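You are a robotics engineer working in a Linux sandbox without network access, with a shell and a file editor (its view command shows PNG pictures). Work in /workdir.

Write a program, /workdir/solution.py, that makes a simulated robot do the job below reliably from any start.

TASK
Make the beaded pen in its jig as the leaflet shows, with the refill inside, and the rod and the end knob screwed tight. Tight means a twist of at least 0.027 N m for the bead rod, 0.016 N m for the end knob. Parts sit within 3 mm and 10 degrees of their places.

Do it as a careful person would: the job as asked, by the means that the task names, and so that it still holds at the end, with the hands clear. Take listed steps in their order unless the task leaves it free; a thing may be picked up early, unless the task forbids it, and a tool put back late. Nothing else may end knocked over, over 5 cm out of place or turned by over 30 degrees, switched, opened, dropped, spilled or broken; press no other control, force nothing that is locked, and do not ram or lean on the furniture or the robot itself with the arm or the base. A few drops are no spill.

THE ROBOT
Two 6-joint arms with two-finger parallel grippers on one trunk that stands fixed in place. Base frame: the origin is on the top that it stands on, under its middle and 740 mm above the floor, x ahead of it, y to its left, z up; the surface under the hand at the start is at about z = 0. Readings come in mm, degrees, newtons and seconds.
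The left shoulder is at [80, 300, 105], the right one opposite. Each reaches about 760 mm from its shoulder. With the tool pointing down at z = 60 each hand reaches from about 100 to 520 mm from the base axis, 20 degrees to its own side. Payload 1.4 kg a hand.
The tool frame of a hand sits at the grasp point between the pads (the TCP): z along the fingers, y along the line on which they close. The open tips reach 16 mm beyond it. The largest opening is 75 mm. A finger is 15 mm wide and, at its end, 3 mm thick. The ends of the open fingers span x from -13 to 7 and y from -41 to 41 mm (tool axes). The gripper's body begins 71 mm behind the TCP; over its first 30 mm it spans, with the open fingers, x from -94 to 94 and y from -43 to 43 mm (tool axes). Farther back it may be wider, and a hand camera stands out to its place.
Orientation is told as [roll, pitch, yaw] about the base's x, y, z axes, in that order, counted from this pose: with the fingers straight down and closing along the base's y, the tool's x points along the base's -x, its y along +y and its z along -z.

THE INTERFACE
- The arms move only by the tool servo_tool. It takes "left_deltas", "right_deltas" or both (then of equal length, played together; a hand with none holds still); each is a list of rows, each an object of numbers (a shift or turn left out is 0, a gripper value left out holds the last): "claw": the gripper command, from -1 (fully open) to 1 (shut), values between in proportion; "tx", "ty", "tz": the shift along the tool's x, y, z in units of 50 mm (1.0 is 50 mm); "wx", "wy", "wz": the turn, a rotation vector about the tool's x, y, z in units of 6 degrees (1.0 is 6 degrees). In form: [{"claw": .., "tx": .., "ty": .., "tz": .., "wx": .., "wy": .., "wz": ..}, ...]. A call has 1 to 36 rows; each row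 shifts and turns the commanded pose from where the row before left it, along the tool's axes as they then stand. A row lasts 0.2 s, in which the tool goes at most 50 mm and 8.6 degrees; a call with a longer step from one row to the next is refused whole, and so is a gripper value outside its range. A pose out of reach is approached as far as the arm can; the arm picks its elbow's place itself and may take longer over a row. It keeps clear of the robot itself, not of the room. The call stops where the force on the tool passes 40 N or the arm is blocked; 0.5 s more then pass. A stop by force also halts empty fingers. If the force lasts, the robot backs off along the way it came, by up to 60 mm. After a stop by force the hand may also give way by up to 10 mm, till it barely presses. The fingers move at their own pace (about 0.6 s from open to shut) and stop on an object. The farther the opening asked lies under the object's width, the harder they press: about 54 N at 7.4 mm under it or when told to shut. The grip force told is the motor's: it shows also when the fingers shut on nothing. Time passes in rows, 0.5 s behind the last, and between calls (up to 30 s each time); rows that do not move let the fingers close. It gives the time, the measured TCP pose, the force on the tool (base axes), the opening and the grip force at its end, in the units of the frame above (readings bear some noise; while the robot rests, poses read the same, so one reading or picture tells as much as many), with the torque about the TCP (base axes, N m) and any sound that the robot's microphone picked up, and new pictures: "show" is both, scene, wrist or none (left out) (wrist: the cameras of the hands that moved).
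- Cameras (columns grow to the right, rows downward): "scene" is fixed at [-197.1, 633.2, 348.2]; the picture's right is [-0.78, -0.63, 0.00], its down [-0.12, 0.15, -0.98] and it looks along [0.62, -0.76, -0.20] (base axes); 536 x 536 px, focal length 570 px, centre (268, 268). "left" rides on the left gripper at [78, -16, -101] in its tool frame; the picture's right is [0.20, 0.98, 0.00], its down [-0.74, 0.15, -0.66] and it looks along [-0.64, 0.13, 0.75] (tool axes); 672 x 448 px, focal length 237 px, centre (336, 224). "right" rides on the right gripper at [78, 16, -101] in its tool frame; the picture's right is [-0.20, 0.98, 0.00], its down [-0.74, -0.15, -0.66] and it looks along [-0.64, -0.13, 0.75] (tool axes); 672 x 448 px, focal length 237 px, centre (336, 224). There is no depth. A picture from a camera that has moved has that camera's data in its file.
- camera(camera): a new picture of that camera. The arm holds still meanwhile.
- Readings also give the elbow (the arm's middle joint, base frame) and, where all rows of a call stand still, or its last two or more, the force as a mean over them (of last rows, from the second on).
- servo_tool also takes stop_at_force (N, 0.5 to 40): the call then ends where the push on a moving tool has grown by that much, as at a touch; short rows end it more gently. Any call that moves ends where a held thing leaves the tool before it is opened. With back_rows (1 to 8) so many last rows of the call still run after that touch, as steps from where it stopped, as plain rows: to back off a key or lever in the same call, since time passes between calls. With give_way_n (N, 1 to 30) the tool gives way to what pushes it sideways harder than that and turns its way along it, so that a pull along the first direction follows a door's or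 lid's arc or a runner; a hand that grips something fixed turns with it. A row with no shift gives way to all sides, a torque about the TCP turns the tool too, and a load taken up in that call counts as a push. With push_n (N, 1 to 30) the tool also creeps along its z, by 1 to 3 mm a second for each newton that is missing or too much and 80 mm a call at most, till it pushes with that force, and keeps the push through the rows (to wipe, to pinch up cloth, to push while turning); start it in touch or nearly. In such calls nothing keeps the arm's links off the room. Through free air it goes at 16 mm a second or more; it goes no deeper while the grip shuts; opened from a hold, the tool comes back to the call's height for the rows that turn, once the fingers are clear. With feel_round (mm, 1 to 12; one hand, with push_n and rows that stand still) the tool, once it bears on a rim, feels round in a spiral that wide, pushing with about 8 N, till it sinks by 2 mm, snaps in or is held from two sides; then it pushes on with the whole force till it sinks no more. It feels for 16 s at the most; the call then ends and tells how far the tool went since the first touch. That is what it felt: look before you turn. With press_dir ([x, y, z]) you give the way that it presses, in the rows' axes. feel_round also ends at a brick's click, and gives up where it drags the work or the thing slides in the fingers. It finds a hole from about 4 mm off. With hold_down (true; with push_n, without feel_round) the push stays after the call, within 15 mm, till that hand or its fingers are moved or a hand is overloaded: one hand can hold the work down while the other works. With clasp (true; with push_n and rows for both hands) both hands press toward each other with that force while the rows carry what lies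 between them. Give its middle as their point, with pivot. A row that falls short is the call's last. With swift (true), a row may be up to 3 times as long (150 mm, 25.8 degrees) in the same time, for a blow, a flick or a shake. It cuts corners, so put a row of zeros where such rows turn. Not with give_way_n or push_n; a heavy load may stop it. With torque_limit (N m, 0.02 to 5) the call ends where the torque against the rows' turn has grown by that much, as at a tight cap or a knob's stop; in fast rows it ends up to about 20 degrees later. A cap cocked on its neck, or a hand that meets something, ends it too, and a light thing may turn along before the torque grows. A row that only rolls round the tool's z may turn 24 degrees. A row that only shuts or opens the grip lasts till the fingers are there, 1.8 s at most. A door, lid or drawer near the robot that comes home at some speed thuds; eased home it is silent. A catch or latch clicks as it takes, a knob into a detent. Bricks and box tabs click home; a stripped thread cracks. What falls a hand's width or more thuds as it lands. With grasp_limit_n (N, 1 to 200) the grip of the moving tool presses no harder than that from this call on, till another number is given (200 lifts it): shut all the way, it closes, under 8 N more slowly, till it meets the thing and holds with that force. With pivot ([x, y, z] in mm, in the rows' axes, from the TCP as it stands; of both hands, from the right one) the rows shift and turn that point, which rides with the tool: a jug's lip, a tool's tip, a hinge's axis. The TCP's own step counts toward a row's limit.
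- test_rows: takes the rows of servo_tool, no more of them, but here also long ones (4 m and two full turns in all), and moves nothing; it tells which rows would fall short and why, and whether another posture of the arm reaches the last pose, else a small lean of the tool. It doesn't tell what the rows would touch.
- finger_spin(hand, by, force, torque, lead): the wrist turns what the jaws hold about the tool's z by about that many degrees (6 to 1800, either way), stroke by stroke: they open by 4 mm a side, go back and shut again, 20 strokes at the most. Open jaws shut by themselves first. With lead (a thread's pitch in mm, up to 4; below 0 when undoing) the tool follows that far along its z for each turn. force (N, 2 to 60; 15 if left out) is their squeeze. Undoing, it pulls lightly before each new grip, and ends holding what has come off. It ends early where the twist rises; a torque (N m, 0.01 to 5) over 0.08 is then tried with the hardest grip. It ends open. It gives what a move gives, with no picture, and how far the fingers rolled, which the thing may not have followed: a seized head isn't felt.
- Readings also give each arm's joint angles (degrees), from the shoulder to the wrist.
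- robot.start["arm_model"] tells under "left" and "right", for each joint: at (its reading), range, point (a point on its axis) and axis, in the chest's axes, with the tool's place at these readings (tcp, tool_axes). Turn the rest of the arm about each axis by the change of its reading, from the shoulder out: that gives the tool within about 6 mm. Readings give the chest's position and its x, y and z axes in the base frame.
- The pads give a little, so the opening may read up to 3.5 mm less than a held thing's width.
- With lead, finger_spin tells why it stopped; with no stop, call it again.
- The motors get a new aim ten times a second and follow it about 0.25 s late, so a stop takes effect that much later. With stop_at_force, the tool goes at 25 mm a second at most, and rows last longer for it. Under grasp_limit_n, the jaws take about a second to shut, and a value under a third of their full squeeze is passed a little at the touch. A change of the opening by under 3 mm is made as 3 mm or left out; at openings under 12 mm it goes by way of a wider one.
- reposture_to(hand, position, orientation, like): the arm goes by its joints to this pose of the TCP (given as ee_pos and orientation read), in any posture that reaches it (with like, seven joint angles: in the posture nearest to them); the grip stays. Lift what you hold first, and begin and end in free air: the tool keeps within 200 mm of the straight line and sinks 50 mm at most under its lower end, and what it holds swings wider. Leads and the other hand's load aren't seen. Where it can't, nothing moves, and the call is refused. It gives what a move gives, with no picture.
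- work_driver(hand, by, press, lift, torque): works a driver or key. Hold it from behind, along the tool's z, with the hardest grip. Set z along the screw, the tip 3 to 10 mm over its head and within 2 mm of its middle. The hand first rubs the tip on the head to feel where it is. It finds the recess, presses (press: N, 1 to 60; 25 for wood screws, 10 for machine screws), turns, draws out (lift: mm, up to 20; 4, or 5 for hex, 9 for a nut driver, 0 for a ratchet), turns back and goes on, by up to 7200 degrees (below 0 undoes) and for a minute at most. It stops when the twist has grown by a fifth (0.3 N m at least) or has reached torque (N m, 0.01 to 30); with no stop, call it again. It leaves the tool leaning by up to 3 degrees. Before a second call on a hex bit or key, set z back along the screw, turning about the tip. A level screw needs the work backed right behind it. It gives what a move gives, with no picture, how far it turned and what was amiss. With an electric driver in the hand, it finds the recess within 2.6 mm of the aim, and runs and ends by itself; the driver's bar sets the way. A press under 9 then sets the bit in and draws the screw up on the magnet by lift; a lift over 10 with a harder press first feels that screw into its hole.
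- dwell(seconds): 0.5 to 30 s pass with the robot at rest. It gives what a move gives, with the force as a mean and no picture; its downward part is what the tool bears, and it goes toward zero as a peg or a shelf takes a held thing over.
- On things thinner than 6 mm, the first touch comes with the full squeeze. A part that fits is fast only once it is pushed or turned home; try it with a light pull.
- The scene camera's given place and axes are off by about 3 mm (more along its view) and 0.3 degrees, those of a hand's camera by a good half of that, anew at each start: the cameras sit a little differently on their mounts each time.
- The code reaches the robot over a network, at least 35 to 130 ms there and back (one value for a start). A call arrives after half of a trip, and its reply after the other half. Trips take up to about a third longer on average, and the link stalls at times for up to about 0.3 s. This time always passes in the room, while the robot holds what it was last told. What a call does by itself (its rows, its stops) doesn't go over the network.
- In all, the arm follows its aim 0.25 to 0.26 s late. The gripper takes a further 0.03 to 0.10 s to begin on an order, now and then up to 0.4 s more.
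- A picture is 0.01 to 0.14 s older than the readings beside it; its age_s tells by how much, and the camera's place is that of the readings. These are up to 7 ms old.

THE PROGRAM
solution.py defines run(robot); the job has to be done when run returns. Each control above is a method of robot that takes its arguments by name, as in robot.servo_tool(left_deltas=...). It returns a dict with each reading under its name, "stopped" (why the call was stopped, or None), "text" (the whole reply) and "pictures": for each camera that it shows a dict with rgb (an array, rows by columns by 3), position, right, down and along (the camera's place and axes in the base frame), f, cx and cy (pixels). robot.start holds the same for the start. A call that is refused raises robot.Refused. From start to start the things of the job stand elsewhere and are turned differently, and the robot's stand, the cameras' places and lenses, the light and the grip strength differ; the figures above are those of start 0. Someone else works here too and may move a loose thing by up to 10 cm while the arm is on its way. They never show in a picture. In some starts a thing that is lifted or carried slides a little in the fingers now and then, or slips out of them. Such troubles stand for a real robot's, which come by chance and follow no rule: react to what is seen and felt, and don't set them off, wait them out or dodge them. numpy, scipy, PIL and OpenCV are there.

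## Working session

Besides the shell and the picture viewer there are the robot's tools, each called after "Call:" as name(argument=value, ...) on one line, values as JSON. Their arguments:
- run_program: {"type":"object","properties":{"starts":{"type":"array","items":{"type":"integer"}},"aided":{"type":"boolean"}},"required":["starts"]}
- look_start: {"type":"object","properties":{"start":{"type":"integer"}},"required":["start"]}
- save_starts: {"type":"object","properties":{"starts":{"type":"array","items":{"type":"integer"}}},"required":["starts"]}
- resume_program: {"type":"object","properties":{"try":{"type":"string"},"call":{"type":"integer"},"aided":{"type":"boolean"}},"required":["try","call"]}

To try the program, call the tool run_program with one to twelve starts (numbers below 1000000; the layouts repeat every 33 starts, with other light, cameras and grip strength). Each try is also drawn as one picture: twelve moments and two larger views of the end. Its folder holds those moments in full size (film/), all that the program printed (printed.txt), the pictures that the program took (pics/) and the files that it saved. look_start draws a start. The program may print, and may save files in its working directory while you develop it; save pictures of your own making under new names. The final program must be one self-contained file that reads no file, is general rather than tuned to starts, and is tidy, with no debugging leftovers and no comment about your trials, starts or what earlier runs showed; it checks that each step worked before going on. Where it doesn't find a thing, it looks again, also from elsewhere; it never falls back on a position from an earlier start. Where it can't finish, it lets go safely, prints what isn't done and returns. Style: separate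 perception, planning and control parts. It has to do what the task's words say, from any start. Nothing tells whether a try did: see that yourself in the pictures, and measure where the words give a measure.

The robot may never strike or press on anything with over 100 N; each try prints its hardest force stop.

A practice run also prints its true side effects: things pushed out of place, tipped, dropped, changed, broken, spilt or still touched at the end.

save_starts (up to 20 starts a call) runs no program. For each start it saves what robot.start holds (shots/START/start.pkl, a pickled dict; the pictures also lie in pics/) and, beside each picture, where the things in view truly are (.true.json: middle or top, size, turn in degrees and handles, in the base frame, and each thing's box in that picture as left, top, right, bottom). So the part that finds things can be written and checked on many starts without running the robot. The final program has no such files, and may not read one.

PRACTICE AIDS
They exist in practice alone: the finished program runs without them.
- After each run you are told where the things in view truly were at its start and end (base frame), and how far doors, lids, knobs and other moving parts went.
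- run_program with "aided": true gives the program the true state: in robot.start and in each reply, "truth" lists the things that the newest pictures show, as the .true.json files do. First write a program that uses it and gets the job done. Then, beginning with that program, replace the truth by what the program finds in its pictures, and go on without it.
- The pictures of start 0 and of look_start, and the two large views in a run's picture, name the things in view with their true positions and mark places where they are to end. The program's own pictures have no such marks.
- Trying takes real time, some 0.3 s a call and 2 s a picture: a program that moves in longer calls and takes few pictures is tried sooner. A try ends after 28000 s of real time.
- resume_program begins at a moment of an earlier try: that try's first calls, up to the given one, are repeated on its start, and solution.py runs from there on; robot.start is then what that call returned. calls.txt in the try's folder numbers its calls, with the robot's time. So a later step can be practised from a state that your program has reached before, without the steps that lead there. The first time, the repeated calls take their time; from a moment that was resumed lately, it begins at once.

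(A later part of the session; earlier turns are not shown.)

```bash
cd /workdir && cat src/10_base.py src/20_models.py
```

```text
"""Assembles the beaded pen in its jig: refill, bead rod, seven beads and the end knob.

Lengths are in mm and angles in degrees. The world frame is that of the work station:
its origin lies on the table under the middle of the jig and its axes run along the boards.

Perception  registers each picture to the boards' screws, which calibrates the arms, and
            measures parts by their outlines.
Planning    chooses grasps, viewpoints and paths that keep clear of everything known.
Control     moves the hands and carries out and checks the steps of the leaflet.
"""
import copy
from dataclasses import dataclass, field, replace
from itertools import chain

import cv2
import numpy as np
from scipy.ndimage import maximum_filter1d
from scipy.spatial import ConvexHull
from scipy.spatial.transform import Rotation

# ======================================================================================
# Geometry
# ======================================================================================

UP = np.array([0.0, 0.0, 1.0])
FINGERS_DOWN = np.diag([-1.0, 1.0, -1.0])


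class Trouble(Exception):
    """A step did not go as it should, and may be tried again."""


class Failure(Exception):
    """The job cannot go on."""


def unit(v):
    v = np.asarray(v, float)
    return v / np.linalg.norm(v, axis=-1, keepdims=True)


def turn(vector):
    """Rotation matrices from rotation vectors."""
    return Rotation.from_rotvec(np.array(vector, float), degrees=True).as_matrix()


def turn_vector(matrix):
    return Rotation.from_matrix(matrix).as_rotvec(degrees=True)


def angle_between(a, b):
    return np.degrees(np.arccos(np.clip(unit(a) @ unit(b), -1, 1)))


def wrap(angle):
    return (angle + 180) % 360 - 180


def heading(azimuth):
    return np.array([np.cos(np.radians(azimuth)), np.sin(np.radians(azimuth)), 0.0])


def azimuth_of(v):
    return np.degrees(np.arctan2(v[..., 1], v[..., 0]))


def frame(rotation=np.eye(3), position=(0, 0, 0)):
    rotation, position = np.asarray(rotation), np.asarray(position)
    pose = np.zeros(np.broadcast_shapes(rotation.shape[:-2], position.shape[:-1]) + (4, 4))
    pose[..., :3, :3], pose[..., :3, 3], pose[..., 3, 3] = rotation, position, 1
    return pose


def to_world(pose, points):
    return np.asarray(points, float) @ pose[:3, :3].T + pose[:3, 3]


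def to_local(pose, points):
    return (np.asarray(points, float) - pose[:3, 3]) @ pose[:3, :3]


def shifted(pose, shift):
    return frame(pose[..., :3, :3], pose[..., :3, 3] + shift)


def nearest_rotation(matrix):
    u, _, v = np.linalg.svd(matrix)
    return u @ v


def axes_along(axis):
    """A rotation whose third column is the given direction."""
    z = unit(axis)
    x = unit(np.cross([0, 1, 0] if abs(z[1]) < 0.9 else [1, 0, 0], z))
    return np.column_stack([x, np.cross(z, x), z])


def swing(start, goal):
    """The smallest rotations that take directions to others."""
    normal = np.cross(start, goal)
    sine = np.linalg.norm(normal, axis=-1, keepdims=True) + 1e-12
    return turn(normal / sine * np.degrees(np.arctan2(sine, (start * goal).sum(-1, keepdims=True))))


def turned_about(pose, point, vectors):
    """Poses that result from turning a pose about a point."""
    rotations = turn(vectors)
    return frame(rotations, point - rotations @ point) @ pose


def tool_pose(point, azimuth, lean, spot=(0, 0, 0)):
    """The pose that puts a spot of the tool at a point, with the fingers leaning towards an azimuth."""
    rotation = turn([0, 0, azimuth]) @ turn([0, -lean, 0]) @ FINGERS_DOWN
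    return frame(rotation, np.asarray(point, float) - rotation @ np.asarray(spot, float))


def pose_error(goal, pose):
    """Shift and turn from pose to goal, in world axes."""
    spin = goal[..., :3, :3] @ np.swapaxes(pose[..., :3, :3], -1, -2)
    return np.concatenate([goal[..., :3, 3] - pose[..., :3, 3], turn_vector(spin)], -1)


def between(start, goal, spot=(0, 0, 0), step=4.0):
    """Poses that carry a spot of the tool along a straight line from start to goal."""
    a, b = to_world(start, spot), to_world(goal, spot)
    spin = pose_error(goal, start)[3:]
    count = int(max(np.linalg.norm(b - a) / step, np.linalg.norm(spin) / (step / 2))) + 1
    share = np.arange(1, count + 1)[:, None] / count
    rotations = turn(share * spin) @ start[:3, :3]
    return frame(rotations, a + share * (b - a) - rotations @ np.asarray(spot, float))


def body_of_revolution(profile, sides=40):
    """Surface points of a part, from pairs of radius and height."""
    angles = np.linspace(0, 2 * np.pi, sides, endpoint=False)
    return np.array([[r * np.cos(a), r * np.sin(a), z] for r, z in profile for a in angles])


def grid_of(*runs):
    return np.stack(np.meshgrid(*runs, indexing="ij"), -1).reshape(-1, len(runs)).astype(float)


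def box_corners(low, high):
    return np.array([[x, y, z] for x in (low[0], high[0]) for y in (low[1], high[1]) for z in (low[2], high[2])], float)


ALL_ROUND = unit([v for v in grid_of(*[[-1, 0, 1]] * 3) if v.any()])


# ======================================================================================
# What the station, the parts and the hands are like
# ======================================================================================

BOARD_TOP = 8.0
BOARDS = [(0, 200, 40, 75), (0, 0, 40, 40), (0, -210, 72, 72)]  # middle and half sizes
SCREWS = np.array([[x + i * (a - 7), y + k * (b - 7), BOARD_TOP + 0.3]
                   for x, y, a, b in BOARDS for i in (-1, 1) for k in (-1, 1)])
PEGS = np.array([[x, y - 210] for x in (-45, 0, 45) for y in (-45, 0, 45)] + [[0, 245]], float)
PEG_RADIUS, PEG_TOP, PIN_TOP = 4.0, 17.0, 25.0
SLEEVE, SLEEVE_TOP = np.array([0.0, 155.0]), 30.0
ROD_STAND = np.array([0.0, 200.0])
SOCKET_TOP, BARREL_TOP = 44.0, 79.0
FAR = 40.0  # gaps wider than this are not told apart


def column_of_balls(radius, low, high, x=0.0, y=0.0):
    return np.array([[x, y, z, radius] for z in np.linspace(low, high, int((high - low) / max(radius, 3)) + 2)])


def ring_of_balls(reach, z, radius, x=0.0, y=0.0):
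    return np.array([np.r_[reach * heading(azimuth) + [x, y, z], radius] for azimuth in range(0, 360, 45)])


def board_rim(offset, height, count):
    run = np.linspace(-1, 1, count)
    return np.array([[x + i * (a + offset), y + k * (b + offset), height] for x, y, a, b in BOARDS
                     for t in run for s in (-1, 1) for i, k in ((t, s), (s, t))])


FIXTURES = np.vstack(
    [balls for x, y in PEGS for balls in (column_of_balls(PEG_RADIUS, 10, PEG_TOP - PEG_RADIUS, x, y),
                                          ring_of_balls(PEG_RADIUS - 1, PEG_TOP - 1, 1, x, y),
                                          column_of_balls(1.3, PEG_TOP + 2, PIN_TOP - 1.3, x, y))]
    + [np.pad(board_rim(-2, BOARD_TOP - 2, 20), ((0, 0), (0, 1)), constant_values=2),
       column_of_balls(9, 10, SLEEVE_TOP - 6, *SLEEVE), column_of_balls(17, 10, SOCKET_TOP - 10),
       column_of_balls(7, SOCKET_TOP, BARREL_TOP - 9)])


PEG_BODIES = [body_of_revolution(profile, 8) + np.r_[peg, 0] for peg in PEGS
              for profile in ([(PEG_RADIUS, BOARD_TOP), (PEG_RADIUS, PEG_TOP)], [(1, PEG_TOP), (1, PIN_TOP)])]


@dataclass(eq=False)
class Piece:
    """A convex piece about the z axis, from pairs of radius and height.

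    Its outline shows as far as it slopes towards the axis by no more than `ends`: 1 for all of it.
    """
    colour: str
    profile: list
    ends: float = 1.0

    def __post_init__(self):
        self.points = body_of_revolution(self.profile, 32)

    def raised(self, rise, ends=1.0):
        return Piece(self.colour, [(r, z + rise) for r, z in self.profile], min(ends, self.ends))


@dataclass(eq=False)
class Shape:
    """A round part: the pieces of its outline, balls that cover it, where it is held, and at what tilts it rests."""
    name: str
    pieces: list
    balls: np.ndarray = None
    grips: tuple = (0.0,)
    width: float = 3.0
    tilts: tuple = (0, 90)
    is_ball: bool = False
    either_way_up: bool = False

    def __post_init__(self):
        self.colour, self.grip = self.pieces[0].colour, self.grips[0]
        self.points = np.vstack([piece.points for piece in self.pieces])
        self.foot, self.height = self.points[:, 2].min(), np.ptp(self.points[:, 2])


@dataclass(eq=False)
class Part:
    """A shape at a place: in the world, or in the tool frame while a hand holds it."""
    shape: Shape
    place: np.ndarray
    axis: np.ndarray = field(default_factory=UP.copy)
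    examined: bool = False

    @property
    def pose(self):
        return frame(axes_along(self.axis), self.place)

    def at(self, height):
        return self.place + height * self.axis

    def moved(self, pose):
        return Part(self.shape, to_world(pose, self.place), pose[:3, :3] @ self.axis)

    def balls(self):
        return np.column_stack([to_world(self.pose, self.shape.balls[:, :3]), self.shape.balls[:, 3]])

    def bodies(self):
        return [to_world(self.pose, piece.points) for piece in self.shape.pieces]


@dataclass
class Scene:
    """All that is known to stand about: the pen so far, the loose parts, the leaflet and the robot's base."""
    pen: Part
    parts: list = field(default_factory=list)
    leaflet: object = None
    base: np.ndarray = None

    def things(self):
        return self.parts + [self.pen]


def bead_shape(name, colour, radius, height):
    half_axis = height / 2 / np.sqrt(1 - (MOUTH / radius) ** 2)
    angles = np.linspace(-1, 1, 13) * np.arccos(MOUTH / radius)
    profile = list(zip(radius * np.cos(angles), half_axis * np.sin(angles)))
    return Shape(name + " bead", [Piece(colour, profile)], np.array([[0, 0, 0, radius]]),
                 width=2 * radius, tilts=(0, 18, 60, 90), is_ball=True, either_way_up=True)


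def shaft(low, high):
    return Piece(None, [(ROD_RADIUS, low), (ROD_RADIUS, high)], ends=0.15)


MOUTH, ROD_RADIUS, ROD_LENGTH, CAP_HEIGHT, REFILL_LENGTH = 3.1, 1.5, 100.0, 16.5, 62.0
TEAL, PURPLE = bead_shape("teal", "teal", 8.0, 14.0), bead_shape("purple", "purple", 8.0, 14.0)
YELLOW, PINK = bead_shape("yellow", "gold", 8.0, 14.0), bead_shape("pink", "pink", 10.4, 20.0)
OTHER = bead_shape("other", "grey", 8.0, 14.0)
SPACER = Shape("spacer bead", [Piece("gold", [(6.0, -2.5), (6.0, 2.5)])], ring_of_balls(3.6, 0, 2.5),
               width=12, tilts=(0, 18, 40, 90), either_way_up=True)
KNOB = Shape("end knob", [Piece("gold", [(6.0, -6.5), (6.0, 2.5), (5.2, 4.9), (3.3, 6.5)])],
             np.vstack([ring_of_balls(3, -3.5, 3), [0, 0, 0.5, 6]]), grips=(2.0,), width=12)
CAP = Piece("gold", [(7.0, 0.0), (7.0, 15.0), (6.0, CAP_HEIGHT)])
ROD = Shape("bead rod", [CAP, shaft(22, ROD_LENGTH - 2)],
            np.vstack([column_of_balls(7, 7, 10), column_of_balls(1.6, 18, ROD_LENGTH - 1.5)]),
            grips=(45, 30, 65, 85))
PLUG = Piece("blue", [(1.5, 49.5), (1.5, REFILL_LENGTH)])
PLUG_END = Piece("blue", [(1.5, REFILL_LENGTH - 5.5), (1.5, REFILL_LENGTH)])
REFILL = Shape("refill", [PLUG, Piece(None, [(0.4, 0.0), (1.5, 4.0), (1.5, 49.0)], ends=0.15)],
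               column_of_balls(1.6, 1.6, REFILL_LENGTH - 1.5), grips=(56, 44, 32, 20), tilts=(90,))
NECK = Piece("gold", [(3.5, 74.8), (3.5, BARREL_TOP - 0.4), (3.1, BARREL_TOP)])
BARREL_PIVOT = np.array([0.0, 0.0, 26.0])  # the barrel sits loosely in its jig and rocks about this point
REFILL_SEAT, ROD_SEAT = 23.0, 74.0
ROD_TOP = ROD_SEAT + ROD_LENGTH
LEAFLET = np.array([[x, y, z] for y in (-210, 210) for x, z in ((0, 0), (0, 6), (135, 265), (193, 0))], float)


@dataclass
class Thread:
    """How far a part sinks as it is screwed on, the turn that takes, and the squeezes to run and tighten it."""
    travel: float
    turn: float
    running: float
    tightening: float


@dataclass
class Step:
    """A step of the leaflet: a part goes on over the top of the pen, and its origin ends at some height."""
    shape: Shape
    top: float
    height: float
    thread: Thread = None

    @property
    def loose_height(self):
        return self.height + (self.thread.travel if self.thread else 0.0)


def leaflet_steps():
    steps = [Step(REFILL, BARREL_TOP, REFILL_SEAT),
             Step(ROD, REFILL_SEAT + REFILL_LENGTH, ROD_SEAT, Thread(2.2, 1300, 10, 40))]
    level = ROD_SEAT + CAP_HEIGHT
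    for bead in (TEAL, SPACER, PINK, SPACER, YELLOW, SPACER, PURPLE):
        steps.append(Step(bead, ROD_TOP, level - bead.foot))
        level += bead.height
    return steps + [Step(KNOB, ROD_TOP, level + 1 - KNOB.foot, Thread(3.0, 2300, 5, 14))]


def pen_with(steps):
    """The pen as one part, after some steps."""
    pieces = [NECK] + [PLUG.raised(REFILL_SEAT, 0.15)] * len(steps)
    if len(steps) > 1:
        pieces = [step.shape.pieces[0].raised(step.height, 0.6) for step in steps[1:]]
        level = pieces[-1].points[:, 2].max()
        pieces += [shaft(level + 1, ROD_TOP - 1)] * (steps[-1].shape is not KNOB)
    balls = np.vstack([[0, 0, 75, 4]] + [step.shape.balls + [0, 0, step.height, 0] for step in steps])
    shape = Shape("pen", [piece.raised(-BARREL_PIVOT[2]) for piece in pieces], balls - np.r_[BARREL_PIVOT, 0])
    return Part(shape, BARREL_PIVOT)


FINGER_APEX = np.array([6.4, 1.5, 15.3])
FINGER_PIECES = [  # corners of one finger, with y counted outwards from its pad
    np.array([[7, 0, 16], [7, 3, 16], [-6, 0, 16], [-6, 3, 16],
              [7, 1.3, -12], [7, 7, -12], [-31, 1.3, -12], [-31, 7, -12]], float),
    np.array([[7, 1.3, -12], [7, 7, -12], [-31, 1.3, -12], [-31, 7, -12], [7, 3, -50], [7, 24, -50],
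              [-68, 3, -46], [-68, 24, -46], [7, 3, -66], [7, 24, -66], [-68, 3, -66], [-68, 24, -66]], float),
    box_corners([-100, 3, -80], [-60, 24, -48])]
HAND_PIECES = [
    box_corners([-98, -47, -98], [8, 47, -66]),
    box_corners([-76, -32, -190], [-12, 32, -95]),
    box_corners([-15, -22, -125], [80, 22, -103]),
    box_corners([68, -36, -132], [106, 36, -92])]


def hand_pieces(opening):
    """The convex pieces of a hand in its tool frame, fingers first."""
    return [(piece + [0, opening / 2, 0]) * [1, side, 1] for piece in FINGER_PIECES for side in (-1, 1)] + HAND_PIECES


def hand_balls(opening):
    """Balls that cover a hand in its tool frame."""
    half = np.array([[0, opening / 2, 8, 11], [-10, opening / 2 + 3, -10, 20], [-28, opening / 2 + 10, -40, 38],
                     [-20, 20, -80, 42], [-72, 20, -76, 44]], float)
    middle = [[-44, 0, -130, 42], [-44, 0, -170, 42], [30, 0, -114, 30], [88, 0, -112, 42]]
    return np.vstack([half, half * [1, -1, 1, 1], middle])


ARM_FOOT = np.vstack([column_of_balls(45, 10, 100), [[x, y, 0, 20] for x in (-20, 20) for y in range(-84, 85, 24)]])
TRUNK = np.array([[0, 0, 30, 65.0]])


def surface_under(points):
    """Height of the table or board at some places."""
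    boards = np.array(BOARDS)
    return BOARD_TOP * (np.abs(np.asarray(points)[..., None, :2] - boards[:, :2]) < boards[:, 2:]).all(-1).any(-1)


class Chain:
    """The kinematics of one arm as its motors tell them, in the base frame."""
    JOINTS = [0, 1, 3, 4, 5, 6]

    def __init__(self, reading, side):
        model = reading["arm_model"][side]
        chest = np.round(reading["chest position"])
        self.zero = np.array(model["at"])[self.JOINTS]
        self.low, self.high = np.array(model["range"])[self.JOINTS].T
        self.points = np.array(model["point"])[self.JOINTS] + chest
        self.axes = unit(np.array(model["axis"])[self.JOINTS])
        self.tool = frame(nearest_rotation(np.array(model["tool_axes"]).T), np.array(model["tcp"]) + chest)
        self.skews = np.cross(np.eye(3)[None], self.axes[:, None])

    def forward(self, joints):
        """Tool poses, joint points and joint axes for rows of joint angles."""
        angles = np.radians(np.atleast_2d(joints) - self.zero)[..., None, None]
        rotations = np.eye(3) + np.sin(angles) * self.skews + (1 - np.cos(angles)) * (self.skews @ self.skews)
        links = frame(rotations, self.points - np.einsum("njab,jb->nja", rotations, self.points))
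        for k in range(1, 6):
            links[:, k] = links[:, k - 1] @ links[:, k]
        points = np.einsum("njab,jb->nja", links[..., :3, :3], self.points) + links[..., :3, 3]
        return links[:, 5] @ self.tool, points, np.einsum("njab,jb->nja", links[..., :3, :3], self.axes)

    def pose(self, joints):
        return self.forward(joints)[0][0]

    def jacobian(self, joints):
        poses, points, axes = self.forward(joints)
        shifts = np.radians(np.cross(axes, poses[:, None, :3, 3] - points))
        return poses, np.swapaxes(np.concatenate([shifts, axes], -1), 1, 2)

    def inverse(self, goals, joints):
        """Joint angles for a row of poses, and which of them were reached."""
        joints = np.broadcast_to(joints, (len(goals), 6)).astype(float)
        weight = np.array([1, 1, 1, 4, 4, 4.0])
        for _ in range(30):
            poses, jacobian = self.jacobian(joints)
            error, jacobian = pose_error(goals, poses) * weight, jacobian * weight[:, None]
            if np.abs(error).max() < 1e-3:
                break
            transposed = np.swapaxes(jacobian, 1, 2)
            step = np.linalg.solve(transposed @ jacobian + 0.01 * np.eye(6), transposed @ error[..., None])[..., 0]
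            step *= 30 / np.maximum(30, np.abs(step).max(1, keepdims=True))
            joints = np.clip(joints + step, self.low - 10, self.high + 10)
        return joints, np.abs(error).max(1) < 0.02

    def spare(self, joints):
        """How far the joint nearest to its end is from it."""
        return np.minimum(joints - self.low, self.high - joints).min(-1)

    def read(self, reading, side):
        """Joint angles that agree best with both the joint and the pose readings."""
        joints = np.array(reading[side + "_joint angles"])[self.JOINTS]
        poses, jacobian = self.jacobian(joints)
        weight = np.array([0.4, 0.4, 0.4, 0.7, 0.7, 0.7])
        rows = np.vstack([jacobian[0] * weight[:, None], np.eye(6)])
        error = np.r_[pose_error(read_pose(reading, side), poses[0]) * weight, np.zeros(6)]
        return joints + np.linalg.lstsq(rows, error, rcond=None)[0]


def read_pose(reading, side):
    rotation = Rotation.from_euler("xyz", reading[side + "_orientation"], degrees=True).as_matrix()
    return frame(rotation @ FINGERS_DOWN, reading[side + "_ee_pos"])
```

```bash
cd /workdir && cat src/70_job.py | head -420
```

```text
# ======================================================================================
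# Control: the job
# ======================================================================================

REST = ((220, 330, 180), 0, 10)  # poses in the base frame, as for the left arm: place, azimuth and lean
FIRST_RISE = ((375, 300, 150), 0, 3)
SURVEY = [((220, 230, 195), -25, 10), ((310, 330, 170), -70, 10), ((250, 120, 180), -45, 12),
          ((165, 110, 160), -10, 0), ((320, 70, 175), -15, 22), ((330, 310, 170), 5, 18), ((170, 330, 150), 10, 0)]
CARRY_FORCE = 10.0
ENTRY_DEPTH = 6.0  # how far a part goes on before it is checked
TRIES = 10


class Bench:
    """Finds the station and the loose parts with the hands' cameras, and keeps the scene up to date."""

    def __init__(self, robot):
        self.robot, self.scene = robot, Scene(pen_with([]))
        self.arms = [Arm(robot, side, self.scene) for side in ("left", "right")]
        self.arms[0].other, self.arms[1].other = self.arms[::-1]

    def rest(self, arm):
        joints = arm.posed(*REST)
        if np.abs(arm.joints - joints).max() > 3:
            arm.travel(joints)

    def survey(self):
        """Calibrates both arms on the boards, and finds the leaflet and the loose parts."""
        for arm in self.arms:
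            arm.take_in(self.robot.start["pictures"][arm.side])
            arm.move(sum((arm.rows_along(joint_line(arm.aim, arm.posed(*pose)), 120)
                          for pose in (FIRST_RISE, SURVEY[0])), []))
        views = [view for arm in self.arms for view in self.calibrate(arm)]
        self.scene.base = find_base([arm.calibration for arm in self.arms])
        self.scene.leaflet = Leaflet(find_leaflet(views))
        self.scene.parts = [Part(ROD, np.r_[ROD_STAND, BOARD_TOP]), Part(REFILL, np.r_[SLEEVE, BOARD_TOP])]
        self.note(find_parts(self.screened(views), *self.bounds()))

    def calibrate(self, arm):
        """Takes a round of views with an arm, and a higher one if the first shows too little of the boards."""
        views = []
        for rise in (0, 40):
            for place, azimuth, lean in SURVEY:
                arm.move(arm.rows_along(joint_line(arm.aim, arm.posed(place + rise * UP, azimuth, lean + rise / 4)), 190))
                views.append(arm.snap())
            arm.move(arm.rows_along(joint_line(arm.aim, arm.posed(*REST)), 190))
            arm.calibration.begin(views)
            if sum(view.screws for view in views) >= 12:
                return [view for view in views if view.screws]
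        raise Failure("the %s camera does not find the boards" % arm.side)

    def bounds(self):
        left, right = (arm.foot[:2] for arm in self.arms)
        return right + [0, -180], left + [540, 180]

    def screened(self, views):
        """The views with those things hidden that could be mistaken for loose parts."""
        screens = [self.scene.leaflet.corners, body_of_revolution([(8, 40), (8, BARREL_TOP + 3)], 8)]
        screens += [to_world(self.scene.base, body + arm.chain.points[0] * [1, 1, 0]) for arm in self.arms
                    for body in (box_corners([-42, -106, 0], [42, 106, 5]), body_of_revolution([(48, 0), (48, 140)], 12))]
        screens += self.scene.pen.bodies() + [part.bodies()[0] for part in self.scene.parts if part.shape is ROD]
        return [view.behind(view.screens + screens) for view in views]

    def note(self, parts):
        """Takes newly measured parts into the scene, in place of what was known there."""
        self.scene.parts = [old for old in self.scene.parts
                            if all(np.linalg.norm(old.place - new.place) > 9 for new in parts)] + parts

    def known(self, shape):
        return [part for part in self.scene.parts if part.shape is shape]

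    def looks_at(self, place, count):
        """Close views of a place on the table from several sides."""
        views = []
        for _ in range(count):
            plans = [(plan_look(self.scene, arm, place, [view.eye for view in views]), arm) for arm in self.arms]
            (score, joints), arm = max(plans, key=lambda plan: plan[0][0])
            if joints is not None:
                self.rest(arm.other)
                arm.travel(joints, NEARLY_SHUT)
                views.append(arm.look())
        return views

    def looks_round(self):
        """Views of the whole table."""
        views = []
        for arm in self.arms:
            self.rest(arm.other)
            for joints in (plan_overview(self.scene, arm, *pose) for pose in SURVEY):
                if joints is not None:
                    arm.travel(joints, NEARLY_SHUT)
                    views.append(arm.look())
        return views

    def spot(self, shape, views, low, high):
        """Takes in what some views show within bounds; tells whether a part of a shape is known then."""
        if shape in (ROD, REFILL):
            self.note(find_stick(self.screened(views), shape, low, high))
        else:
            self.note(find_parts(self.screened(views), low, high))
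        return bool(self.known(shape))

    def search(self, shape, place):
        """Looks for a part round the place where it was last, then everywhere, and then closely, patch by patch."""
        if place is not None and self.spot(shape, self.looks_at(place, 4), place[:2] - 120, place[:2] + 120):
            return
        if self.spot(shape, self.looks_round(), *self.bounds()):
            return
        for patch in grid_of([-90, 70], [-300, -100, 100, 300], [0]):
            if self.spot(shape, self.looks_at(patch, 3), patch[:2] - 120, patch[:2] + 120):
                return
        raise Failure("the %s is nowhere to be seen" % shape.name)

    def examine(self, part):
        """Measures afresh, from close by, what lies where a part is thought to be."""
        middle = part.at(part.shape.pieces[0].points[:, 2].mean())
        views = self.looks_at(middle, 3)
        self.scene.parts.remove(part)
        self.spot(part.shape, views, middle[:2] - 30, middle[:2] + 30)
        for seen in self.scene.parts:
            seen.examined |= np.linalg.norm(seen.at(seen.shape.pieces[0].points[:, 2].mean()) - middle) < 30


class Job(Bench):
    """Carries out the steps of the leaflet."""

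    def __init__(self, robot):
        super().__init__(robot)
        self.done = []
        self.pen_axis = UP
        self.last_seen = None  # where the part of the present step was last
        self.misses = 0  # how often that part has failed to go on as it is held
        self.heights = []  # how high that part has stood on its thread

    # ---- taking and putting down

    def fetch(self, step):
        """The arm that holds the part of a step, so that it can go on the pen."""
        seat = pen_seat(step)
        for arm in self.arms:
            if arm.load and plan_hold(self.scene, arm, arm.load, seat):
                return arm
            if arm.load:
                self.put_down(arm)
        for _ in range(TRIES):
            if not self.known(step.shape):
                self.search(step.shape, self.last_seen)
            self.scene.pen = pen_with(self.done)
            plans = [(plan_pick(self.scene, self.arms, part, seat), part) for part in self.known(step.shape)]
            grasp, part = max(plans, key=lambda plan: plan[0].score if plan[0] else -np.inf)
            self.last_seen = part.place
            if not part.examined and (grasp is None or part.axis[2] < 0.99):
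                self.examine(part)
            elif grasp:
                return self.pick(grasp, part)
            else:
                self.relay(step.shape, seat)
        raise Trouble("the %s does not come to lie so that it can be taken" % step.shape.name)

    def relay(self, shape, seat):
        """Puts a part that lies awkwardly down in a better way."""
        for part in self.known(shape):
            plan = plan_relay(self.scene, self.arms, part, seat)
            if plan:
                return self.put_down(self.pick(plan[0], part), [plan[1]])
        raise Failure("no hand can get at the %s where it lies" % shape.name)

    def place_of(self, arm, part, doubt):
        """Where an arm's camera now shows a part that stands about, or None."""
        view = arm.look().between_fingers(arm.tool).up_to(part.place, PEG_BODIES)
        return measure([view], part, [doubt, doubt, 0.2], 0)

    def pick(self, grasp, part):
        """Looks at a part from close by, takes it and lifts it; tells the arm that holds it."""
        arm, back = grasp.arm, -grasp.tool[:3, 2]
        self.rest(arm.other)
        arm.travel(arm.solve(shifted(grasp.tool, HOVER * back))[0][0], max(grasp.opening, 30))
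        seen = self.place_of(arm, part, 2.5)
        if seen is None:
            self.scene.parts.remove(part)
            raise Trouble("the %s is not where it was" % part.shape.name)
        goal = shifted(grasp.tool, (seen.place - part.place) * [1, 1, 0])
        part.place = seen.place
        arm.fingers(grasp.opening)
        arm.slide(shifted(goal, 8 * back), 60)
        arm.slide(goal)
        seen = self.place_of(arm, part, 1.5) or part
        point = to_world(goal, GRIP_SPOT) + (seen.place - part.place) * [1, 1, 0]
        part.place = seen.place
        arm.settle(point, GRIP_SPOT, [0.8, 0.8, 0.9])
        arm.fingers(0, CARRY_FORCE)
        if not arm.grips(part.shape):
            arm.fingers(grasp.opening)
            arm.withdraw()
            self.examine(part)
            raise Trouble("the fingers did not shut on the %s" % part.shape.name)
        load = (self.place_of(arm, part, 1.5) or part).moved(np.linalg.inv(arm.tool))
        arm.load = Part(part.shape, load.place, load.axis * np.sign(load.axis @ grasp.load.axis))
        self.scene.parts.remove(part)
        self.misses = 0
        arm.slide(shifted(arm.tool, 40 * UP), 50)
        return arm

    def put_down(self, arm, seats=()):
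        """Sets an arm's load down on the table, upright if it can."""
        shape = arm.load.shape
        self.rest(arm.other)
        for seat in chain(seats, table_seats(self.scene, arm, shape, shape.tilts)):
            hold = plan_hold(self.scene, arm, arm.load, seat)
            if hold:
                break
        else:
            raise Failure("the %s cannot be put down" % shape.name)
        arm.travel(arm.solve(presenting(arm.load, seat.entry, hold.azimuth, seat.axis))[0][0])
        arm.look()
        arm.slide(presenting(arm.load, seat.end + (hold.short - 0.5) * UP, hold.azimuth, seat.axis), 25)
        part = settled(Part(shape, seat.end, seat.axis))
        self.scene.parts.append(part)
        self.last_seen = part.place
        arm.let_go()
        return part

    # ---- putting a part on the pen

    def on_pen(self, height):
        return (height - BARREL_PIVOT[2]) * self.pen_axis * [1, 1, 0] + height * UP

    def sight_pen(self, views):
        """Measures how the pen leans in its jig; tells whether it showed."""
        for chosen, doubt in ((views, 1.5), (views[1:], 0.4), (views[:1], 0.4)):
            pen = measure(chosen, replace(self.scene.pen, axis=self.pen_axis), [0.8, 0.8, 0.5], doubt)
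            if pen:
                self.pen_axis = unit(pen.at(pen.shape.points[:, 2].max()) - BARREL_PIVOT)
                return True
        return False

    def sight(self, arm):
        """Measures the load and the pen with both cameras; tells whether the pen showed."""
        views = [arm.look(), arm.other.look()]
        between, tilt = [view.between_fingers(arm.tool) for view in views], 0 if arm.load.shape.is_ball else 2.5
        load = measure(between, arm.load.moved(arm.tool), 1.5, tilt) or measure(between, arm.load.moved(arm.tool), 4, tilt)
        if load is None:
            raise Trouble("the %s does not show in the fingers" % arm.load.shape.name)
        arm.load, self.last_seen = load.moved(np.linalg.inv(arm.tool)), load.place * [1, 1, 0]
        return self.sight_pen([view.behind(view.screens + load.bodies()) for view in views])

    def line_up(self, arm, step):
        """Brings the load's foot just above the top of the pen; tells how it is held there."""
        seat, foot = pen_seat(step), step.shape.foot
        hold = plan_hold(self.scene, arm, arm.load, seat)
        if hold is None:
            raise Trouble("the %s cannot go on the pen as it is held" % step.shape.name)
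        self.rest(arm.other)
        arm.travel(arm.solve(presenting(arm.load, self.on_pen(step.top + 12 - foot), hold.azimuth))[0][0])
        watch = plan_watch(self.scene, arm.other, arm, seat.end - seat.entry + hold.short * UP)
        if watch is None:
            raise Trouble("the other hand finds no place to watch from")
        arm.other.travel(watch, NEARLY_SHUT)
        for attempt in range(6):
            if not self.sight(arm):
                raise Trouble("the top of the pen does not show")
            spot = arm.load.at(foot)
            lowered = arm.calibration.tools(arm.dipped(ENTRY_GAP))[0]
            drift = (to_world(lowered, spot) - to_world(arm.calibration.tools(arm.aim)[0], spot)) * [1, 1, 0]
            goal = presenting(arm.load, self.on_pen(step.top) + (ENTRY_GAP - foot) * UP - drift, hold.azimuth)
            miss = to_world(goal, spot) - to_world(arm.tool, spot)
            if np.linalg.norm(miss / [0.7, 0.7, 1.5]) < 1 + 0.2 * attempt:
                return hold
            if (np.abs(pose_error(goal, arm.tool)) > [6, 6, 4, 5, 5, 8]).any():
                arm.slide(goal)
            arm.settle(to_world(goal, spot), spot, [0.5, 0.5, 1.2])
        raise Trouble("the %s does not come into line with the pen" % step.shape.name)

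    def enter(self, arm, step, hold):
        """Lowers a part that is lined up a little way onto the pen, and makes sure that it went on."""
        lined_up, depth = arm.tool, min(ENTRY_DEPTH, step.top - step.loose_height - step.shape.foot + 1.5)
        arm.move(arm.rows_along(arm.dipped(ENTRY_GAP + depth), 15), 0)
        self.sight(arm)
        foot = arm.load.moved(arm.tool).at(step.shape.foot)
        if foot[2] > step.top - depth / 3 or np.linalg.norm(foot - self.on_pen(foot[2])) > 2.5:
            arm.slide(shifted(lined_up, 5 * UP), 20)
            raise Trouble("the %s did not go on" % step.shape.name)

    def bring(self, step):
        """Takes the part of a step to the pen and lets it go there."""
        arm = self.fetch(step)
        hold = self.line_up(arm, step)
        self.enter(arm, step, hold)
        arm.slide(presenting(arm.load, pen_seat(step).end + (hold.short - bool(step.thread)) * UP, hold.azimuth), 35, 0)
        self.scene.pen, self.pen_axis = pen_with(self.done + [step]), UP
        arm.let_go()

    def height_on_pen(self, step, views):
        """The height at which some views show the part of a step on the pen, or None."""
        guess = Part(step.shape, step.loose_height * UP)
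        piece = PLUG_END if step.shape is REFILL else step.shape.pieces[0]
        seen = measure(views, guess, [1.5, 1.5, 1.5], 0, [piece])
        return seen and seen.place[2]

    def side_look(self, arm, step):
        """A nearly level view of the place of a step on the pen."""
        self.rest(arm.other)
        joints = plan_side_look(self.scene, arm, (step.loose_height + step.shape.pieces[0].points[:, 2].max()) * UP)
        if joints is not None:
            arm.travel(joints, NEARLY_SHUT)
        return arm.look()

    def is_on(self, step):
        """Whether the part of a step sits on the pen, if only loosely."""
        self.scene.pen = pen_with(self.done + [step])
        for arm in [None] + sorted(self.arms, key=lambda arm: np.linalg.norm(arm.tool[:2, 3])):
            views = [self.side_look(arm, step)] if arm else [arm.look() for arm in self.arms]
            height = self.height_on_pen(step, views)
            if height and step.height - 2 < height < step.loose_height + 2:
                return True
        return False

    # ---- screwing

    def stroke(self, arm, step, arc, force):
        """Grips a part on the pen, turns it along an arc, lets go and turns back; tells whether the grip held."""
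        arm.fingers(0, force)
        if not arm.grips(step.shape):
            raise Trouble("the fingers did not shut on the %s" % step.shape.name)
        held = arm.send(arm.rows_through(shifted(arc, np.outer(np.linspace(0.5, 2, len(arc)), -UP)), 100))
        arm.fingers(step.shape.width + 9)
        arm.move(arm.rows_through(arc[::-1], 100), 0.2)
        return held

    def turn_on(self, arm, step, arc, angle):
        """Turns a part on the pen by some angle, firmly at the last; the fingers slide on it once it is tight."""
        arm.travel(arm.solve(arm.stand_off(arc[0]))[0][0], step.shape.width + 20)
        arm.look()
        arm.slide(arc[0])
        arm.look()
        count = int(angle / np.linalg.norm(pose_error(arc[0], arc[-1])[3:]))
        for force in [step.thread.running] * (count - 1) + [step.thread.tightening] * 2:
            if not any(self.stroke(arm, step, arc, force) for _ in range(3)):
                raise Trouble("the %s keeps slipping from the fingers" % step.shape.name)
        arm.withdraw()

    def screw(self, step):
        """Turns a part till it is down on its thread and two more turns do not lower it."""
        arm, arc = plan_strokes(self.scene, self.arms, step)
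        for angle in (0, step.thread.turn, 720, 720, 720):
            if angle:
                self.turn_on(arm, step, arc, angle)
            height = self.height_on_pen(step, [self.side_look(arm, step)])
            if height is None:
                raise Trouble("the %s does not show on the pen" % step.shape.name)
            self.heights.append(height)
            halfway = max(step.loose_height, *self.heights) - step.thread.travel / 2
            if angle and self.heights[-2] - 0.5 < height < halfway:
                return
        raise Failure("the %s does not go down on its thread" % step.shape.name)

    # ---- the whole

    def recover(self):
        """Brings the hands clear after some trouble, and takes note of a part that has left the fingers."""
        for arm in self.arms:
            if arm.load and not arm.grips(arm.load.shape):
                self.last_seen, arm.load = arm.load.moved(arm.tool).place * [1, 1, 0], None
                self.robot.dwell(seconds=2)
            if arm.load:
                foot = arm.load.moved(arm.tool).at(arm.load.shape.foot)
                clear = self.scene.pen.balls()[:, 2].max() + 12 if np.linalg.norm(foot[:2]) < 20 else 45
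                if foot[2] < clear:
                    arm.slide(shifted(arm.tool, (clear - foot[2]) * UP), 30)
            elif Room(self.scene, arm, arm.opening, alone=True).gap(arm.joints)[0] < 8:
                arm.fingers(max(arm.opening, 8) + 4)
                arm.withdraw()

    def persist(self, step):
        for attempt in range(TRIES):
            try:
                if attempt:
                    self.recover()
                return self.put_on(step)
            except Trouble as trouble:
                print("Trying again, as %s." % trouble)
        raise Failure("the %s does not go on" % step.shape.name)

    def put_on(self, step):
        """Takes up a step from wherever the attempt before has left it."""
        holder = next((arm for arm in self.arms if arm.load), None)
        self.misses += 1
        if holder and self.misses >= 3:
            self.examine(self.put_down(holder))
        if holder or self.last_seen is None or np.linalg.norm(self.last_seen[:2]) > 20 or not self.is_on(step):
            self.bring(step)
            if not self.is_on(step):
                raise Trouble("the %s does not show on the pen" % step.shape.name)
        if step.thread:
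            self.screw(step)

    def carry_out(self):
        self.survey()
        for step in leaflet_steps():
            self.last_seen, self.heights = None, []
            self.persist(step)
            self.done.append(step)

    def clear_away(self):
        """Puts down what is still held, and takes both hands away."""
        if self.scene.base is None:
            return
        self.recover()
        for arm in self.arms:
            if arm.load:
                self.put_down(arm)
        for arm in self.arms:
            self.rest(arm)


def run(robot):
    job = Job(robot)
    for action in (job.carry_out, job.clear_away):
        try:
            action()
```

```bash
cd /workdir && tail -8 src/70_job.py && cat src/60_arm.py src/50_planning.py
```

```text
    job = Job(robot)
    for action in (job.carry_out, job.clear_away):
        try:
            action()
        except (Trouble, Failure) as reason:
            print("Stopped, as %s." % reason)
    left = [step.shape.name for step in leaflet_steps()[len(job.done):]]
    print("Not done: %s." % ", ".join(left) if left else "The pen is complete.")
# ======================================================================================
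# Control: the arms
# ======================================================================================

class Arm:
    """One arm: its readings, its camera and its moves, in true poses of the world frame."""
    FINE_JOINTS = np.array([0.02, 1, 0.05, 1, 0.1, 6])  # how readily each joint is used for small corrections

    def __init__(self, robot, side, scene):
        self.robot, self.side, self.scene = robot, side, scene
        self.chain = Chain(robot.start, side)
        self.calibration = Calibration(self.chain)
        self.other = self.load = None
        self.mounts = []
        self.tint = table_tint(robot.start["pictures"][side])
        self.read(robot.start)
        self.aim = self.joints  # the motor angles that the present command is believed to stand for

    def read(self, reading):
        self.reading = reading
        self.joints = self.chain.read(reading, self.side)
        self.opening = reading[self.side + "_opening"]
        self.calibration.follow(self.joints)

    @property
    def tool(self):
        return self.calibration.tools(self.joints)[0]

    @property
    def foot(self):
        return to_world(self.scene.base, self.chain.points[0])

    def foot_balls(self):
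        return carried(self.scene.base[None], ARM_FOOT + np.r_[self.chain.points[0, :2], 0, 0])[0]

    def skeleton(self, joints):
        """The places of the joints for rows of motor angles; the calibration holds only towards the hand."""
        points = self.calibration.skeleton(joints)
        return points + np.array([1, 1, 0.5, 0, 0, 0])[:, None] * (self.foot - points[:, :1])

    def balls(self, joints=None):
        joints = self.joints if joints is None else joints
        riding = np.vstack([hand_balls(self.opening)] + ([self.load.balls()] if self.load else []))
        return np.vstack([link_balls(self.skeleton(joints))[0], carried(self.calibration.tools(joints), riding)[0]])

    def outward(self, point):
        """The azimuth from the arm's foot to a point."""
        return azimuth_of(np.asarray(point) - self.foot)

    def solve(self, poses, spare=2.0):
        """Motor angles for a row of poses, and which of them keep off the ends of the joints."""
        poses = np.reshape(poses, (-1, 4, 4))
        guess = np.tile(Calibration.USUAL_JOINTS.astype(float), (len(poses), 1))
        guess[:, 0] = self.chain.axes[0, 2] * self.outward(poses[:, :3, 3])
        guess[:, 5] = wrap(azimuth_of(-poses[:, :3, 0]) - self.outward(poses[:, :3, 3])) * self.chain.axes[5, 2] / 2
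        joints, reached = self.calibration.motors(poses, guess)
        return joints, reached & (self.chain.spare(joints) > spare)

    def posed(self, point, azimuth, lean):
        """Motor angles for a pose in the base frame, given as for the left arm."""
        sign = 1 if self.side == "left" else -1
        goal = tool_pose(np.multiply(point, [1, sign, 1]), sign * azimuth, lean)
        return self.chain.inverse(goal[None], Calibration.USUAL_JOINTS)[0][0]

    def take_in(self, picture):
        """A view from a picture of this hand's camera, at the pose that the motors tell."""
        told, measured = camera_on_tool(picture, read_pose(self.reading, self.side), self.opening)
        if measured is not None and self.opening > 74 and len(self.mounts) < 9:
            self.mounts.append(measured[:3, 3])
            self.calibration.mount = frame(told[:3, :3], np.median(self.mounts, 0))
        elif not self.mounts:
            self.calibration.mount = told
        view = View(picture, self.tool @ self.calibration.mount, self.tint)
        view.joints, view.slack, view.tool = self.joints, self.calibration.slack, self.tool
        return view.behind([to_world(view.tool, piece) for piece in hand_pieces(self.opening)[:7]])

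    def snap(self):
        return self.take_in(self.robot.camera(camera=self.side)["pictures"][self.side])

    def look(self):
        """A view whose pose is registered to the boards, with both hands hidden in it."""
        view = self.snap()
        self.calibration.register(view)
        return view.behind([to_world(view.tool, piece) for piece in hand_pieces(self.opening)[:7]]
                           + [to_world(self.other.tool, piece) for piece in hand_pieces(self.other.opening)])

    def send(self, rows, **options):
        """Plays rows; tells whether they ran to their end."""
        for first in range(0, len(rows), 36):
            try:
                reply = self.robot.servo_tool(**{self.side + "_deltas": rows[first:first + 36]}, **options)
            except self.robot.Refused as refusal:
                self.aim = self.joints
                raise Trouble("a move was refused (%s)" % refusal)
            self.read(reply)
            self.other.read(reply)
            if reply["stopped"] or np.abs(self.joints - self.aim).max() > 6 and first + 36 >= len(rows):
                self.aim = self.joints
                return False
        return True

    def rows_along(self, path, speed, spin=36.0):
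        """Rows that follow a path of motor angles, easing in and out, at mm and degrees a second."""
        path = np.vstack([self.aim, path])
        poses = self.chain.forward(path)[0]
        steps = pose_error(poses[1:], poses[:-1])
        times = np.max([np.linalg.norm(steps[:, :3], axis=1) / speed, np.linalg.norm(steps[:, 3:], axis=1) / spin,
                        np.abs(np.diff(path, axis=0)).max(1) / (1.5 * spin)], 0)
        clock = np.r_[0, np.cumsum(times + 1e-9)]
        count = int(clock[-1] / 0.2) + (3 if clock[-1] > 0.6 else 1)
        shares = np.minimum(np.minimum(np.arange(count), np.arange(count)[::-1]) + 1, 3 if count > 5 else 1)
        marks = np.r_[0, np.cumsum(shares)] / shares.sum() * clock[-1]
        poses = self.chain.forward(np.column_stack([np.interp(marks, clock, column) for column in path.T]))[0]
        moves = np.linalg.inv(poses[:-1]) @ poses[1:]
        values = np.hstack([moves[:, :3, 3] / 50, turn_vector(moves[:, :3, :3]) / 6])
        self.aim = path[-1]
        return [dict(zip(("tx", "ty", "tz", "wx", "wy", "wz"), row)) for row in values.tolist()]

    def rows_through(self, poses, speed, spin=36.0):
        joints, reached = self.solve(poses, 0.5)
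        if not reached.all():
            raise Trouble("a place is out of the %s arm's reach" % self.side)
        return self.rows_along(joints, speed, spin)

    def rows_to(self, goal, speed=40.0):
        return self.rows_through(between(self.calibration.tools(self.aim)[0], goal, GRIP_SPOT), speed)

    def move(self, rows, trust=0.4):
        """Plays rows in free air, and learns from where they end how the command has drifted."""
        if not self.send(rows):
            raise Trouble("the %s arm was stopped on its way" % self.side)
        self.aim = self.aim + trust * (self.joints - self.aim)

    def travel(self, joints, opening=None):
        """Goes round what is in the way to some motor angles, setting the fingers as it goes."""
        room = Room(self.scene, self, max(opening or 0, self.opening), self.load)
        legs = free_path(room, self.chain, self.joints, joints)
        rows = [row for leg in legs for row in self.rows_along(leg, 130 if self.load else 190)]
        if opening is not None:
            rows[0]["claw"] = 1 - opening / 37.5
        self.move(rows + [{}] * max(0, 4 - len(rows)))

    def slide(self, goal, speed=40.0, trust=0.4):
        self.move(self.rows_to(goal, speed), trust)

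    def settle(self, point, spot, tolerance, tries=6):
        """Brings a spot of the tool the last few millimetres to a point; tells the miss that is left.

        The joints stick and have play, so as few as will do are swung out a little and brought in anew.
        """
        for attempt in range(tries + 1):
            miss = point - to_world(self.tool, spot)
            if np.linalg.norm(miss / tolerance) < 1 + 0.1 * attempt or attempt == tries:
                return miss
            places = self.calibration.tools(self.joints + 0.01 * np.eye(6)) @ np.r_[spot, 1]
            effects = (places[:, :3] - to_world(self.tool, spot)).T / 0.01
            change = self.FINE_JOINTS * np.linalg.lstsq(effects * self.FINE_JOINTS, miss, rcond=None)[0]
            needed = np.linalg.norm(effects * change / np.reshape(tolerance, (-1, 1)), axis=0)
            used = needed >= min(0.6, needed.max())
            goal = self.aim + used * (change - 0.4 * np.clip(change, -0.35, 0.35))
            outswing = goal + used * np.where(np.abs(effects[2]) > 0.5, np.sign(effects[2]), -np.sign(change)) * 0.8
            self.move(self.rows_along(outswing, 100) + [{}] + self.rows_along(goal, 100), 0)

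    def dipped(self, depth):
        """Motor angles that lower the hand by the shoulder alone; one joint moves truer than several."""
        shoulder = np.eye(6)[1]
        return self.aim - depth * shoulder / self.chain.jacobian(self.aim)[1][0, 2, 1]

    def fingers(self, opening, force=None):
        """Opens the fingers to a width, or shuts them with a force."""
        options = {} if force is None else {"grasp_limit_n": force}
        self.send([{"claw": 1 - opening / 37.5}, {}], **options)

    def grips(self, shape):
        """Whether the fingers stand as they would on a part of some shape."""
        return max(1.0, shape.width - 3.8) < self.opening < shape.width + 1.2

    def stand_off(self, pose):
        """The pose from which the hand closes in on another: straight back if the arm can, or else more level."""
        poses = shifted(pose, HOVER * unit([slant * pose[:3, 0] - pose[:3, 2] for slant in (0, 0.3, 0.7, 1.2)]))
        joints, reached = self.solve(poses, 1.5)
        return poses[reached.argmax() if reached.any() else self.chain.spare(joints).argmax()]

    def withdraw(self):
        self.slide(self.stand_off(self.tool), 60)

    def let_go(self):
        width, self.load = self.load.shape.width, None
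        self.fingers(width + 7)
        self.withdraw()


# ======================================================================================
# Planning: clearance and paths
# ======================================================================================

class Solid:
    """A convex body that tells how far points are from it."""

    def __init__(self, corners):
        self.corners = np.asarray(corners, float)
        self.normals = np.unique(np.vstack([ConvexHull(corners).equations[:, :3], ALL_ROUND]).round(4), axis=0)
        self.offsets = (self.corners @ self.normals.T).max(0)

    def distance(self, points):
        return (points @ self.normals.T - self.offsets).max(-1)


class Leaflet(Solid):
    """The leaflet on its stand, with balls along the edges that a hand's faces could meet."""

    def __init__(self, pose):
        super().__init__(to_world(pose, LEAFLET))
        self.edges = np.array([np.r_[self.corners[a] + share * (self.corners[b] - self.corners[a]), 0]
                               for a, b in ((1, 2), (5, 6), (2, 6)) for share in np.linspace(0, 1, 20)])


FINGERTIP_CORNERS = 2 * len(FINGER_PIECES[0])
FINGER_SOLIDS = [Solid(piece) for piece in FINGER_PIECES]
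HAND_SOLIDS = [Solid(piece) for piece in HAND_PIECES]


def hand_gaps(tools, opening, balls):
    """For each tool pose, how far the fingers and how far the rest of the hand stay from some balls."""
    local = (balls[..., :3] - tools[:, None, :3, 3]) @ tools[:, :3, :3]
    radii = np.broadcast_to(balls[..., 3], local.shape[:2])
    near = (np.abs(local - [3, 0, -87]) < np.array([103, 62, 103]) + FAR + radii[..., None]).all(-1)
    points = local[near]
    beside = np.column_stack([points[:, 0], np.abs(points[:, 1]) - opening / 2, points[:, 2]])
    gaps = np.full((2, len(tools)), FAR)
    for gap, solids, at in zip(gaps, (FINGER_SOLIDS, HAND_SOLIDS), (beside, points)):
        np.minimum.at(gap, np.nonzero(near)[0], np.min([solid.distance(at) for solid in solids], 0) - radii[near])
    return gaps


def ball_gaps(moving, balls):
    """For each row of moving balls, how far they stay from the other balls."""
    a, b = moving[..., :3], balls[:, :3]
    squares = (a * a).sum(-1)[..., None] + (b * b).sum(-1) - 2 * a @ b.T
    return (np.sqrt(np.maximum(squares, 0)) - moving[..., 3:] - balls[:, 3]).min((1, 2))


def carried(tools, balls):
    """Balls that ride with a tool, for each of its poses."""
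    places = balls[:, :3] @ np.swapaxes(tools[:, :3, :3], 1, 2) + tools[:, None, :3, 3]
    return np.concatenate([places, np.broadcast_to(balls[:, 3:], places.shape[:2] + (1,))], -1)


def link_balls(skeleton):
    """Balls along the links of an arm, for each row of joint places."""
    places = [skeleton[:, k] + share * (skeleton[:, k + 1] - skeleton[:, k])
              for k, count in ((1, 5), (2, 5), (3, 2), (4, 1)) for share in np.arange(count) / count]
    places = np.stack(places, 1)
    return np.concatenate([places, np.full(places.shape[:2] + (1,), 46.0)], -1)


def own_gaps(kinematics, joints, opening):
    """For rows of motor angles, how far a hand stays from its own upper arm and foot, beyond what the robot demands."""
    tools, points, _ = kinematics.forward(joints)
    upper = points[:, 1:2] + np.linspace(0, 0.8, 10)[:, None] * (points[:, 2:3] - points[:, 1:2])
    foot = ARM_FOOT + np.r_[kinematics.points[0, :2], 0, 0]
    foot[:, 3] = np.maximum(foot[:, 3], 40)
    upper = np.pad(upper, ((0, 0), (0, 0), (0, 1)), constant_values=40)
    return np.vstack([hand_gaps(tools, opening, upper), hand_gaps(tools, opening, foot)]).min(0)


class Room:
    """What one arm has to keep clear of, as things stand now; alone, it takes the other arm to be away."""

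    def __init__(self, scene, arm, opening, load=None, ignore=None, alone=False):
        self.arm, self.leaflet, self.opening, self.load = arm, scene.leaflet, opening, load
        self.corners = np.pad(np.vstack(hand_pieces(opening)), ((0, 0), (0, 1)))
        self.things = np.vstack([FIXTURES] + [part.balls() for part in scene.things() if part is not ignore])
        self.robot = np.vstack([carried(scene.base[None], TRUNK)[0], arm.other.foot_balls()]
                               + ([] if alone else [arm.other.balls()]))

    def gaps(self, joints):
        """For rows of motor angles: the gap beside the fingers and their load, beneath them, and that of the rest."""
        tools = self.arm.calibration.tools(joints)
        links = link_balls(self.arm.skeleton(joints))[:, 4:]
        corners = carried(tools, self.corners)[..., :3]
        fingers, hand = hand_gaps(tools, self.opening, self.things)
        heights = corners[..., 2] - surface_under(corners)
        fine, floor = [fingers], [heights[:, :FINGERTIP_CORNERS].min(1)]
        coarse = [hand, heights[:, FINGERTIP_CORNERS:].min(1), own_gaps(self.arm.chain, joints, self.opening),
                  hand_gaps(tools, self.opening, self.robot).min(0) - 10, links[..., 2].min(1) - 70,
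                  ball_gaps(links, self.robot) - 10, ball_gaps(links, self.things[self.things[:, 2] > 60])]
        if self.leaflet:
            coarse += [self.leaflet.distance(corners).min(1) - 5, self.leaflet.distance(links[..., :3]).min(1) - 51,
                       hand_gaps(tools, self.opening, self.leaflet.edges).min(0) - 5]
        if self.load:
            load = carried(tools, self.load.balls())
            fine += [ball_gaps(load, self.things)]
            floor += [(load[..., 2] - load[..., 3] - surface_under(load)).min(1)]
            coarse += [ball_gaps(load, np.vstack([self.robot, self.arm.foot_balls()]))]
        return np.min(fine, 0), np.min(floor, 0), np.min(coarse, 0)

    def gap(self, joints):
        fine, floor, coarse = self.gaps(joints)
        return np.min([fine, floor / 2, coarse], 0)


def joint_line(start, goal, step=1.5):
    count = int(np.abs(goal - start).max() / step) + 1
    return start + np.arange(1, count + 1)[:, None] / count * (goal - start)


def free_path(room, kinematics, start, goal, margin=18.0):
    """Motor angles that lead from start to goal through free air, by way of random stops if need be."""
    ends = np.array([start, goal])
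    end_gaps = room.gap(ends)

    def is_free(a, b):
        line = joint_line(a, b)
        away = np.abs(line[:, None] - ends).max(-1)
        return (room.gap(line) >= np.minimum(margin, (end_gaps - 1 + 0.5 * away).min(1))).all()

    def route(tree, index):
        return [] if index is None else [tree[index][0]] + route(tree, tree[index][1])

    def join(tree, joints):
        for index in np.argsort([np.abs(node - joints).sum() for node, _ in tree])[:2]:
            if is_free(tree[index][0], joints):
                tree.append((joints, index))
                return True
        return False

    random = np.random.default_rng(0)
    trees, stops = ([(start, None)], [(goal, None)]), [start, goal] if is_free(start, goal) else None
    for attempt in range(0 if stops else 400):
        width = min(1.0, 0.15 + attempt / 60)
        joints = start + random.random() * (goal - start) + width * random.normal([0, -12, -12, 0, 0, 0], 20)
        if kinematics.spare(joints) > 2 and room.gap(joints)[0] > margin and all([join(tree, joints) for tree in trees]):
            stops = route(trees[0], len(trees[0]) - 1)[::-1] + route(trees[1], len(trees[1]) - 1)[1:]
            break
    if not stops:
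        raise Trouble("there is no free way for the arm")
    legs = []
    while len(stops) > 1:
        reach = next(k for k in range(len(stops) - 1, 0, -1) if k == 1 or is_free(stops[0], stops[k]))
        legs.append(joint_line(stops[0], stops[reach]))
        stops = stops[reach:]
    return legs
```

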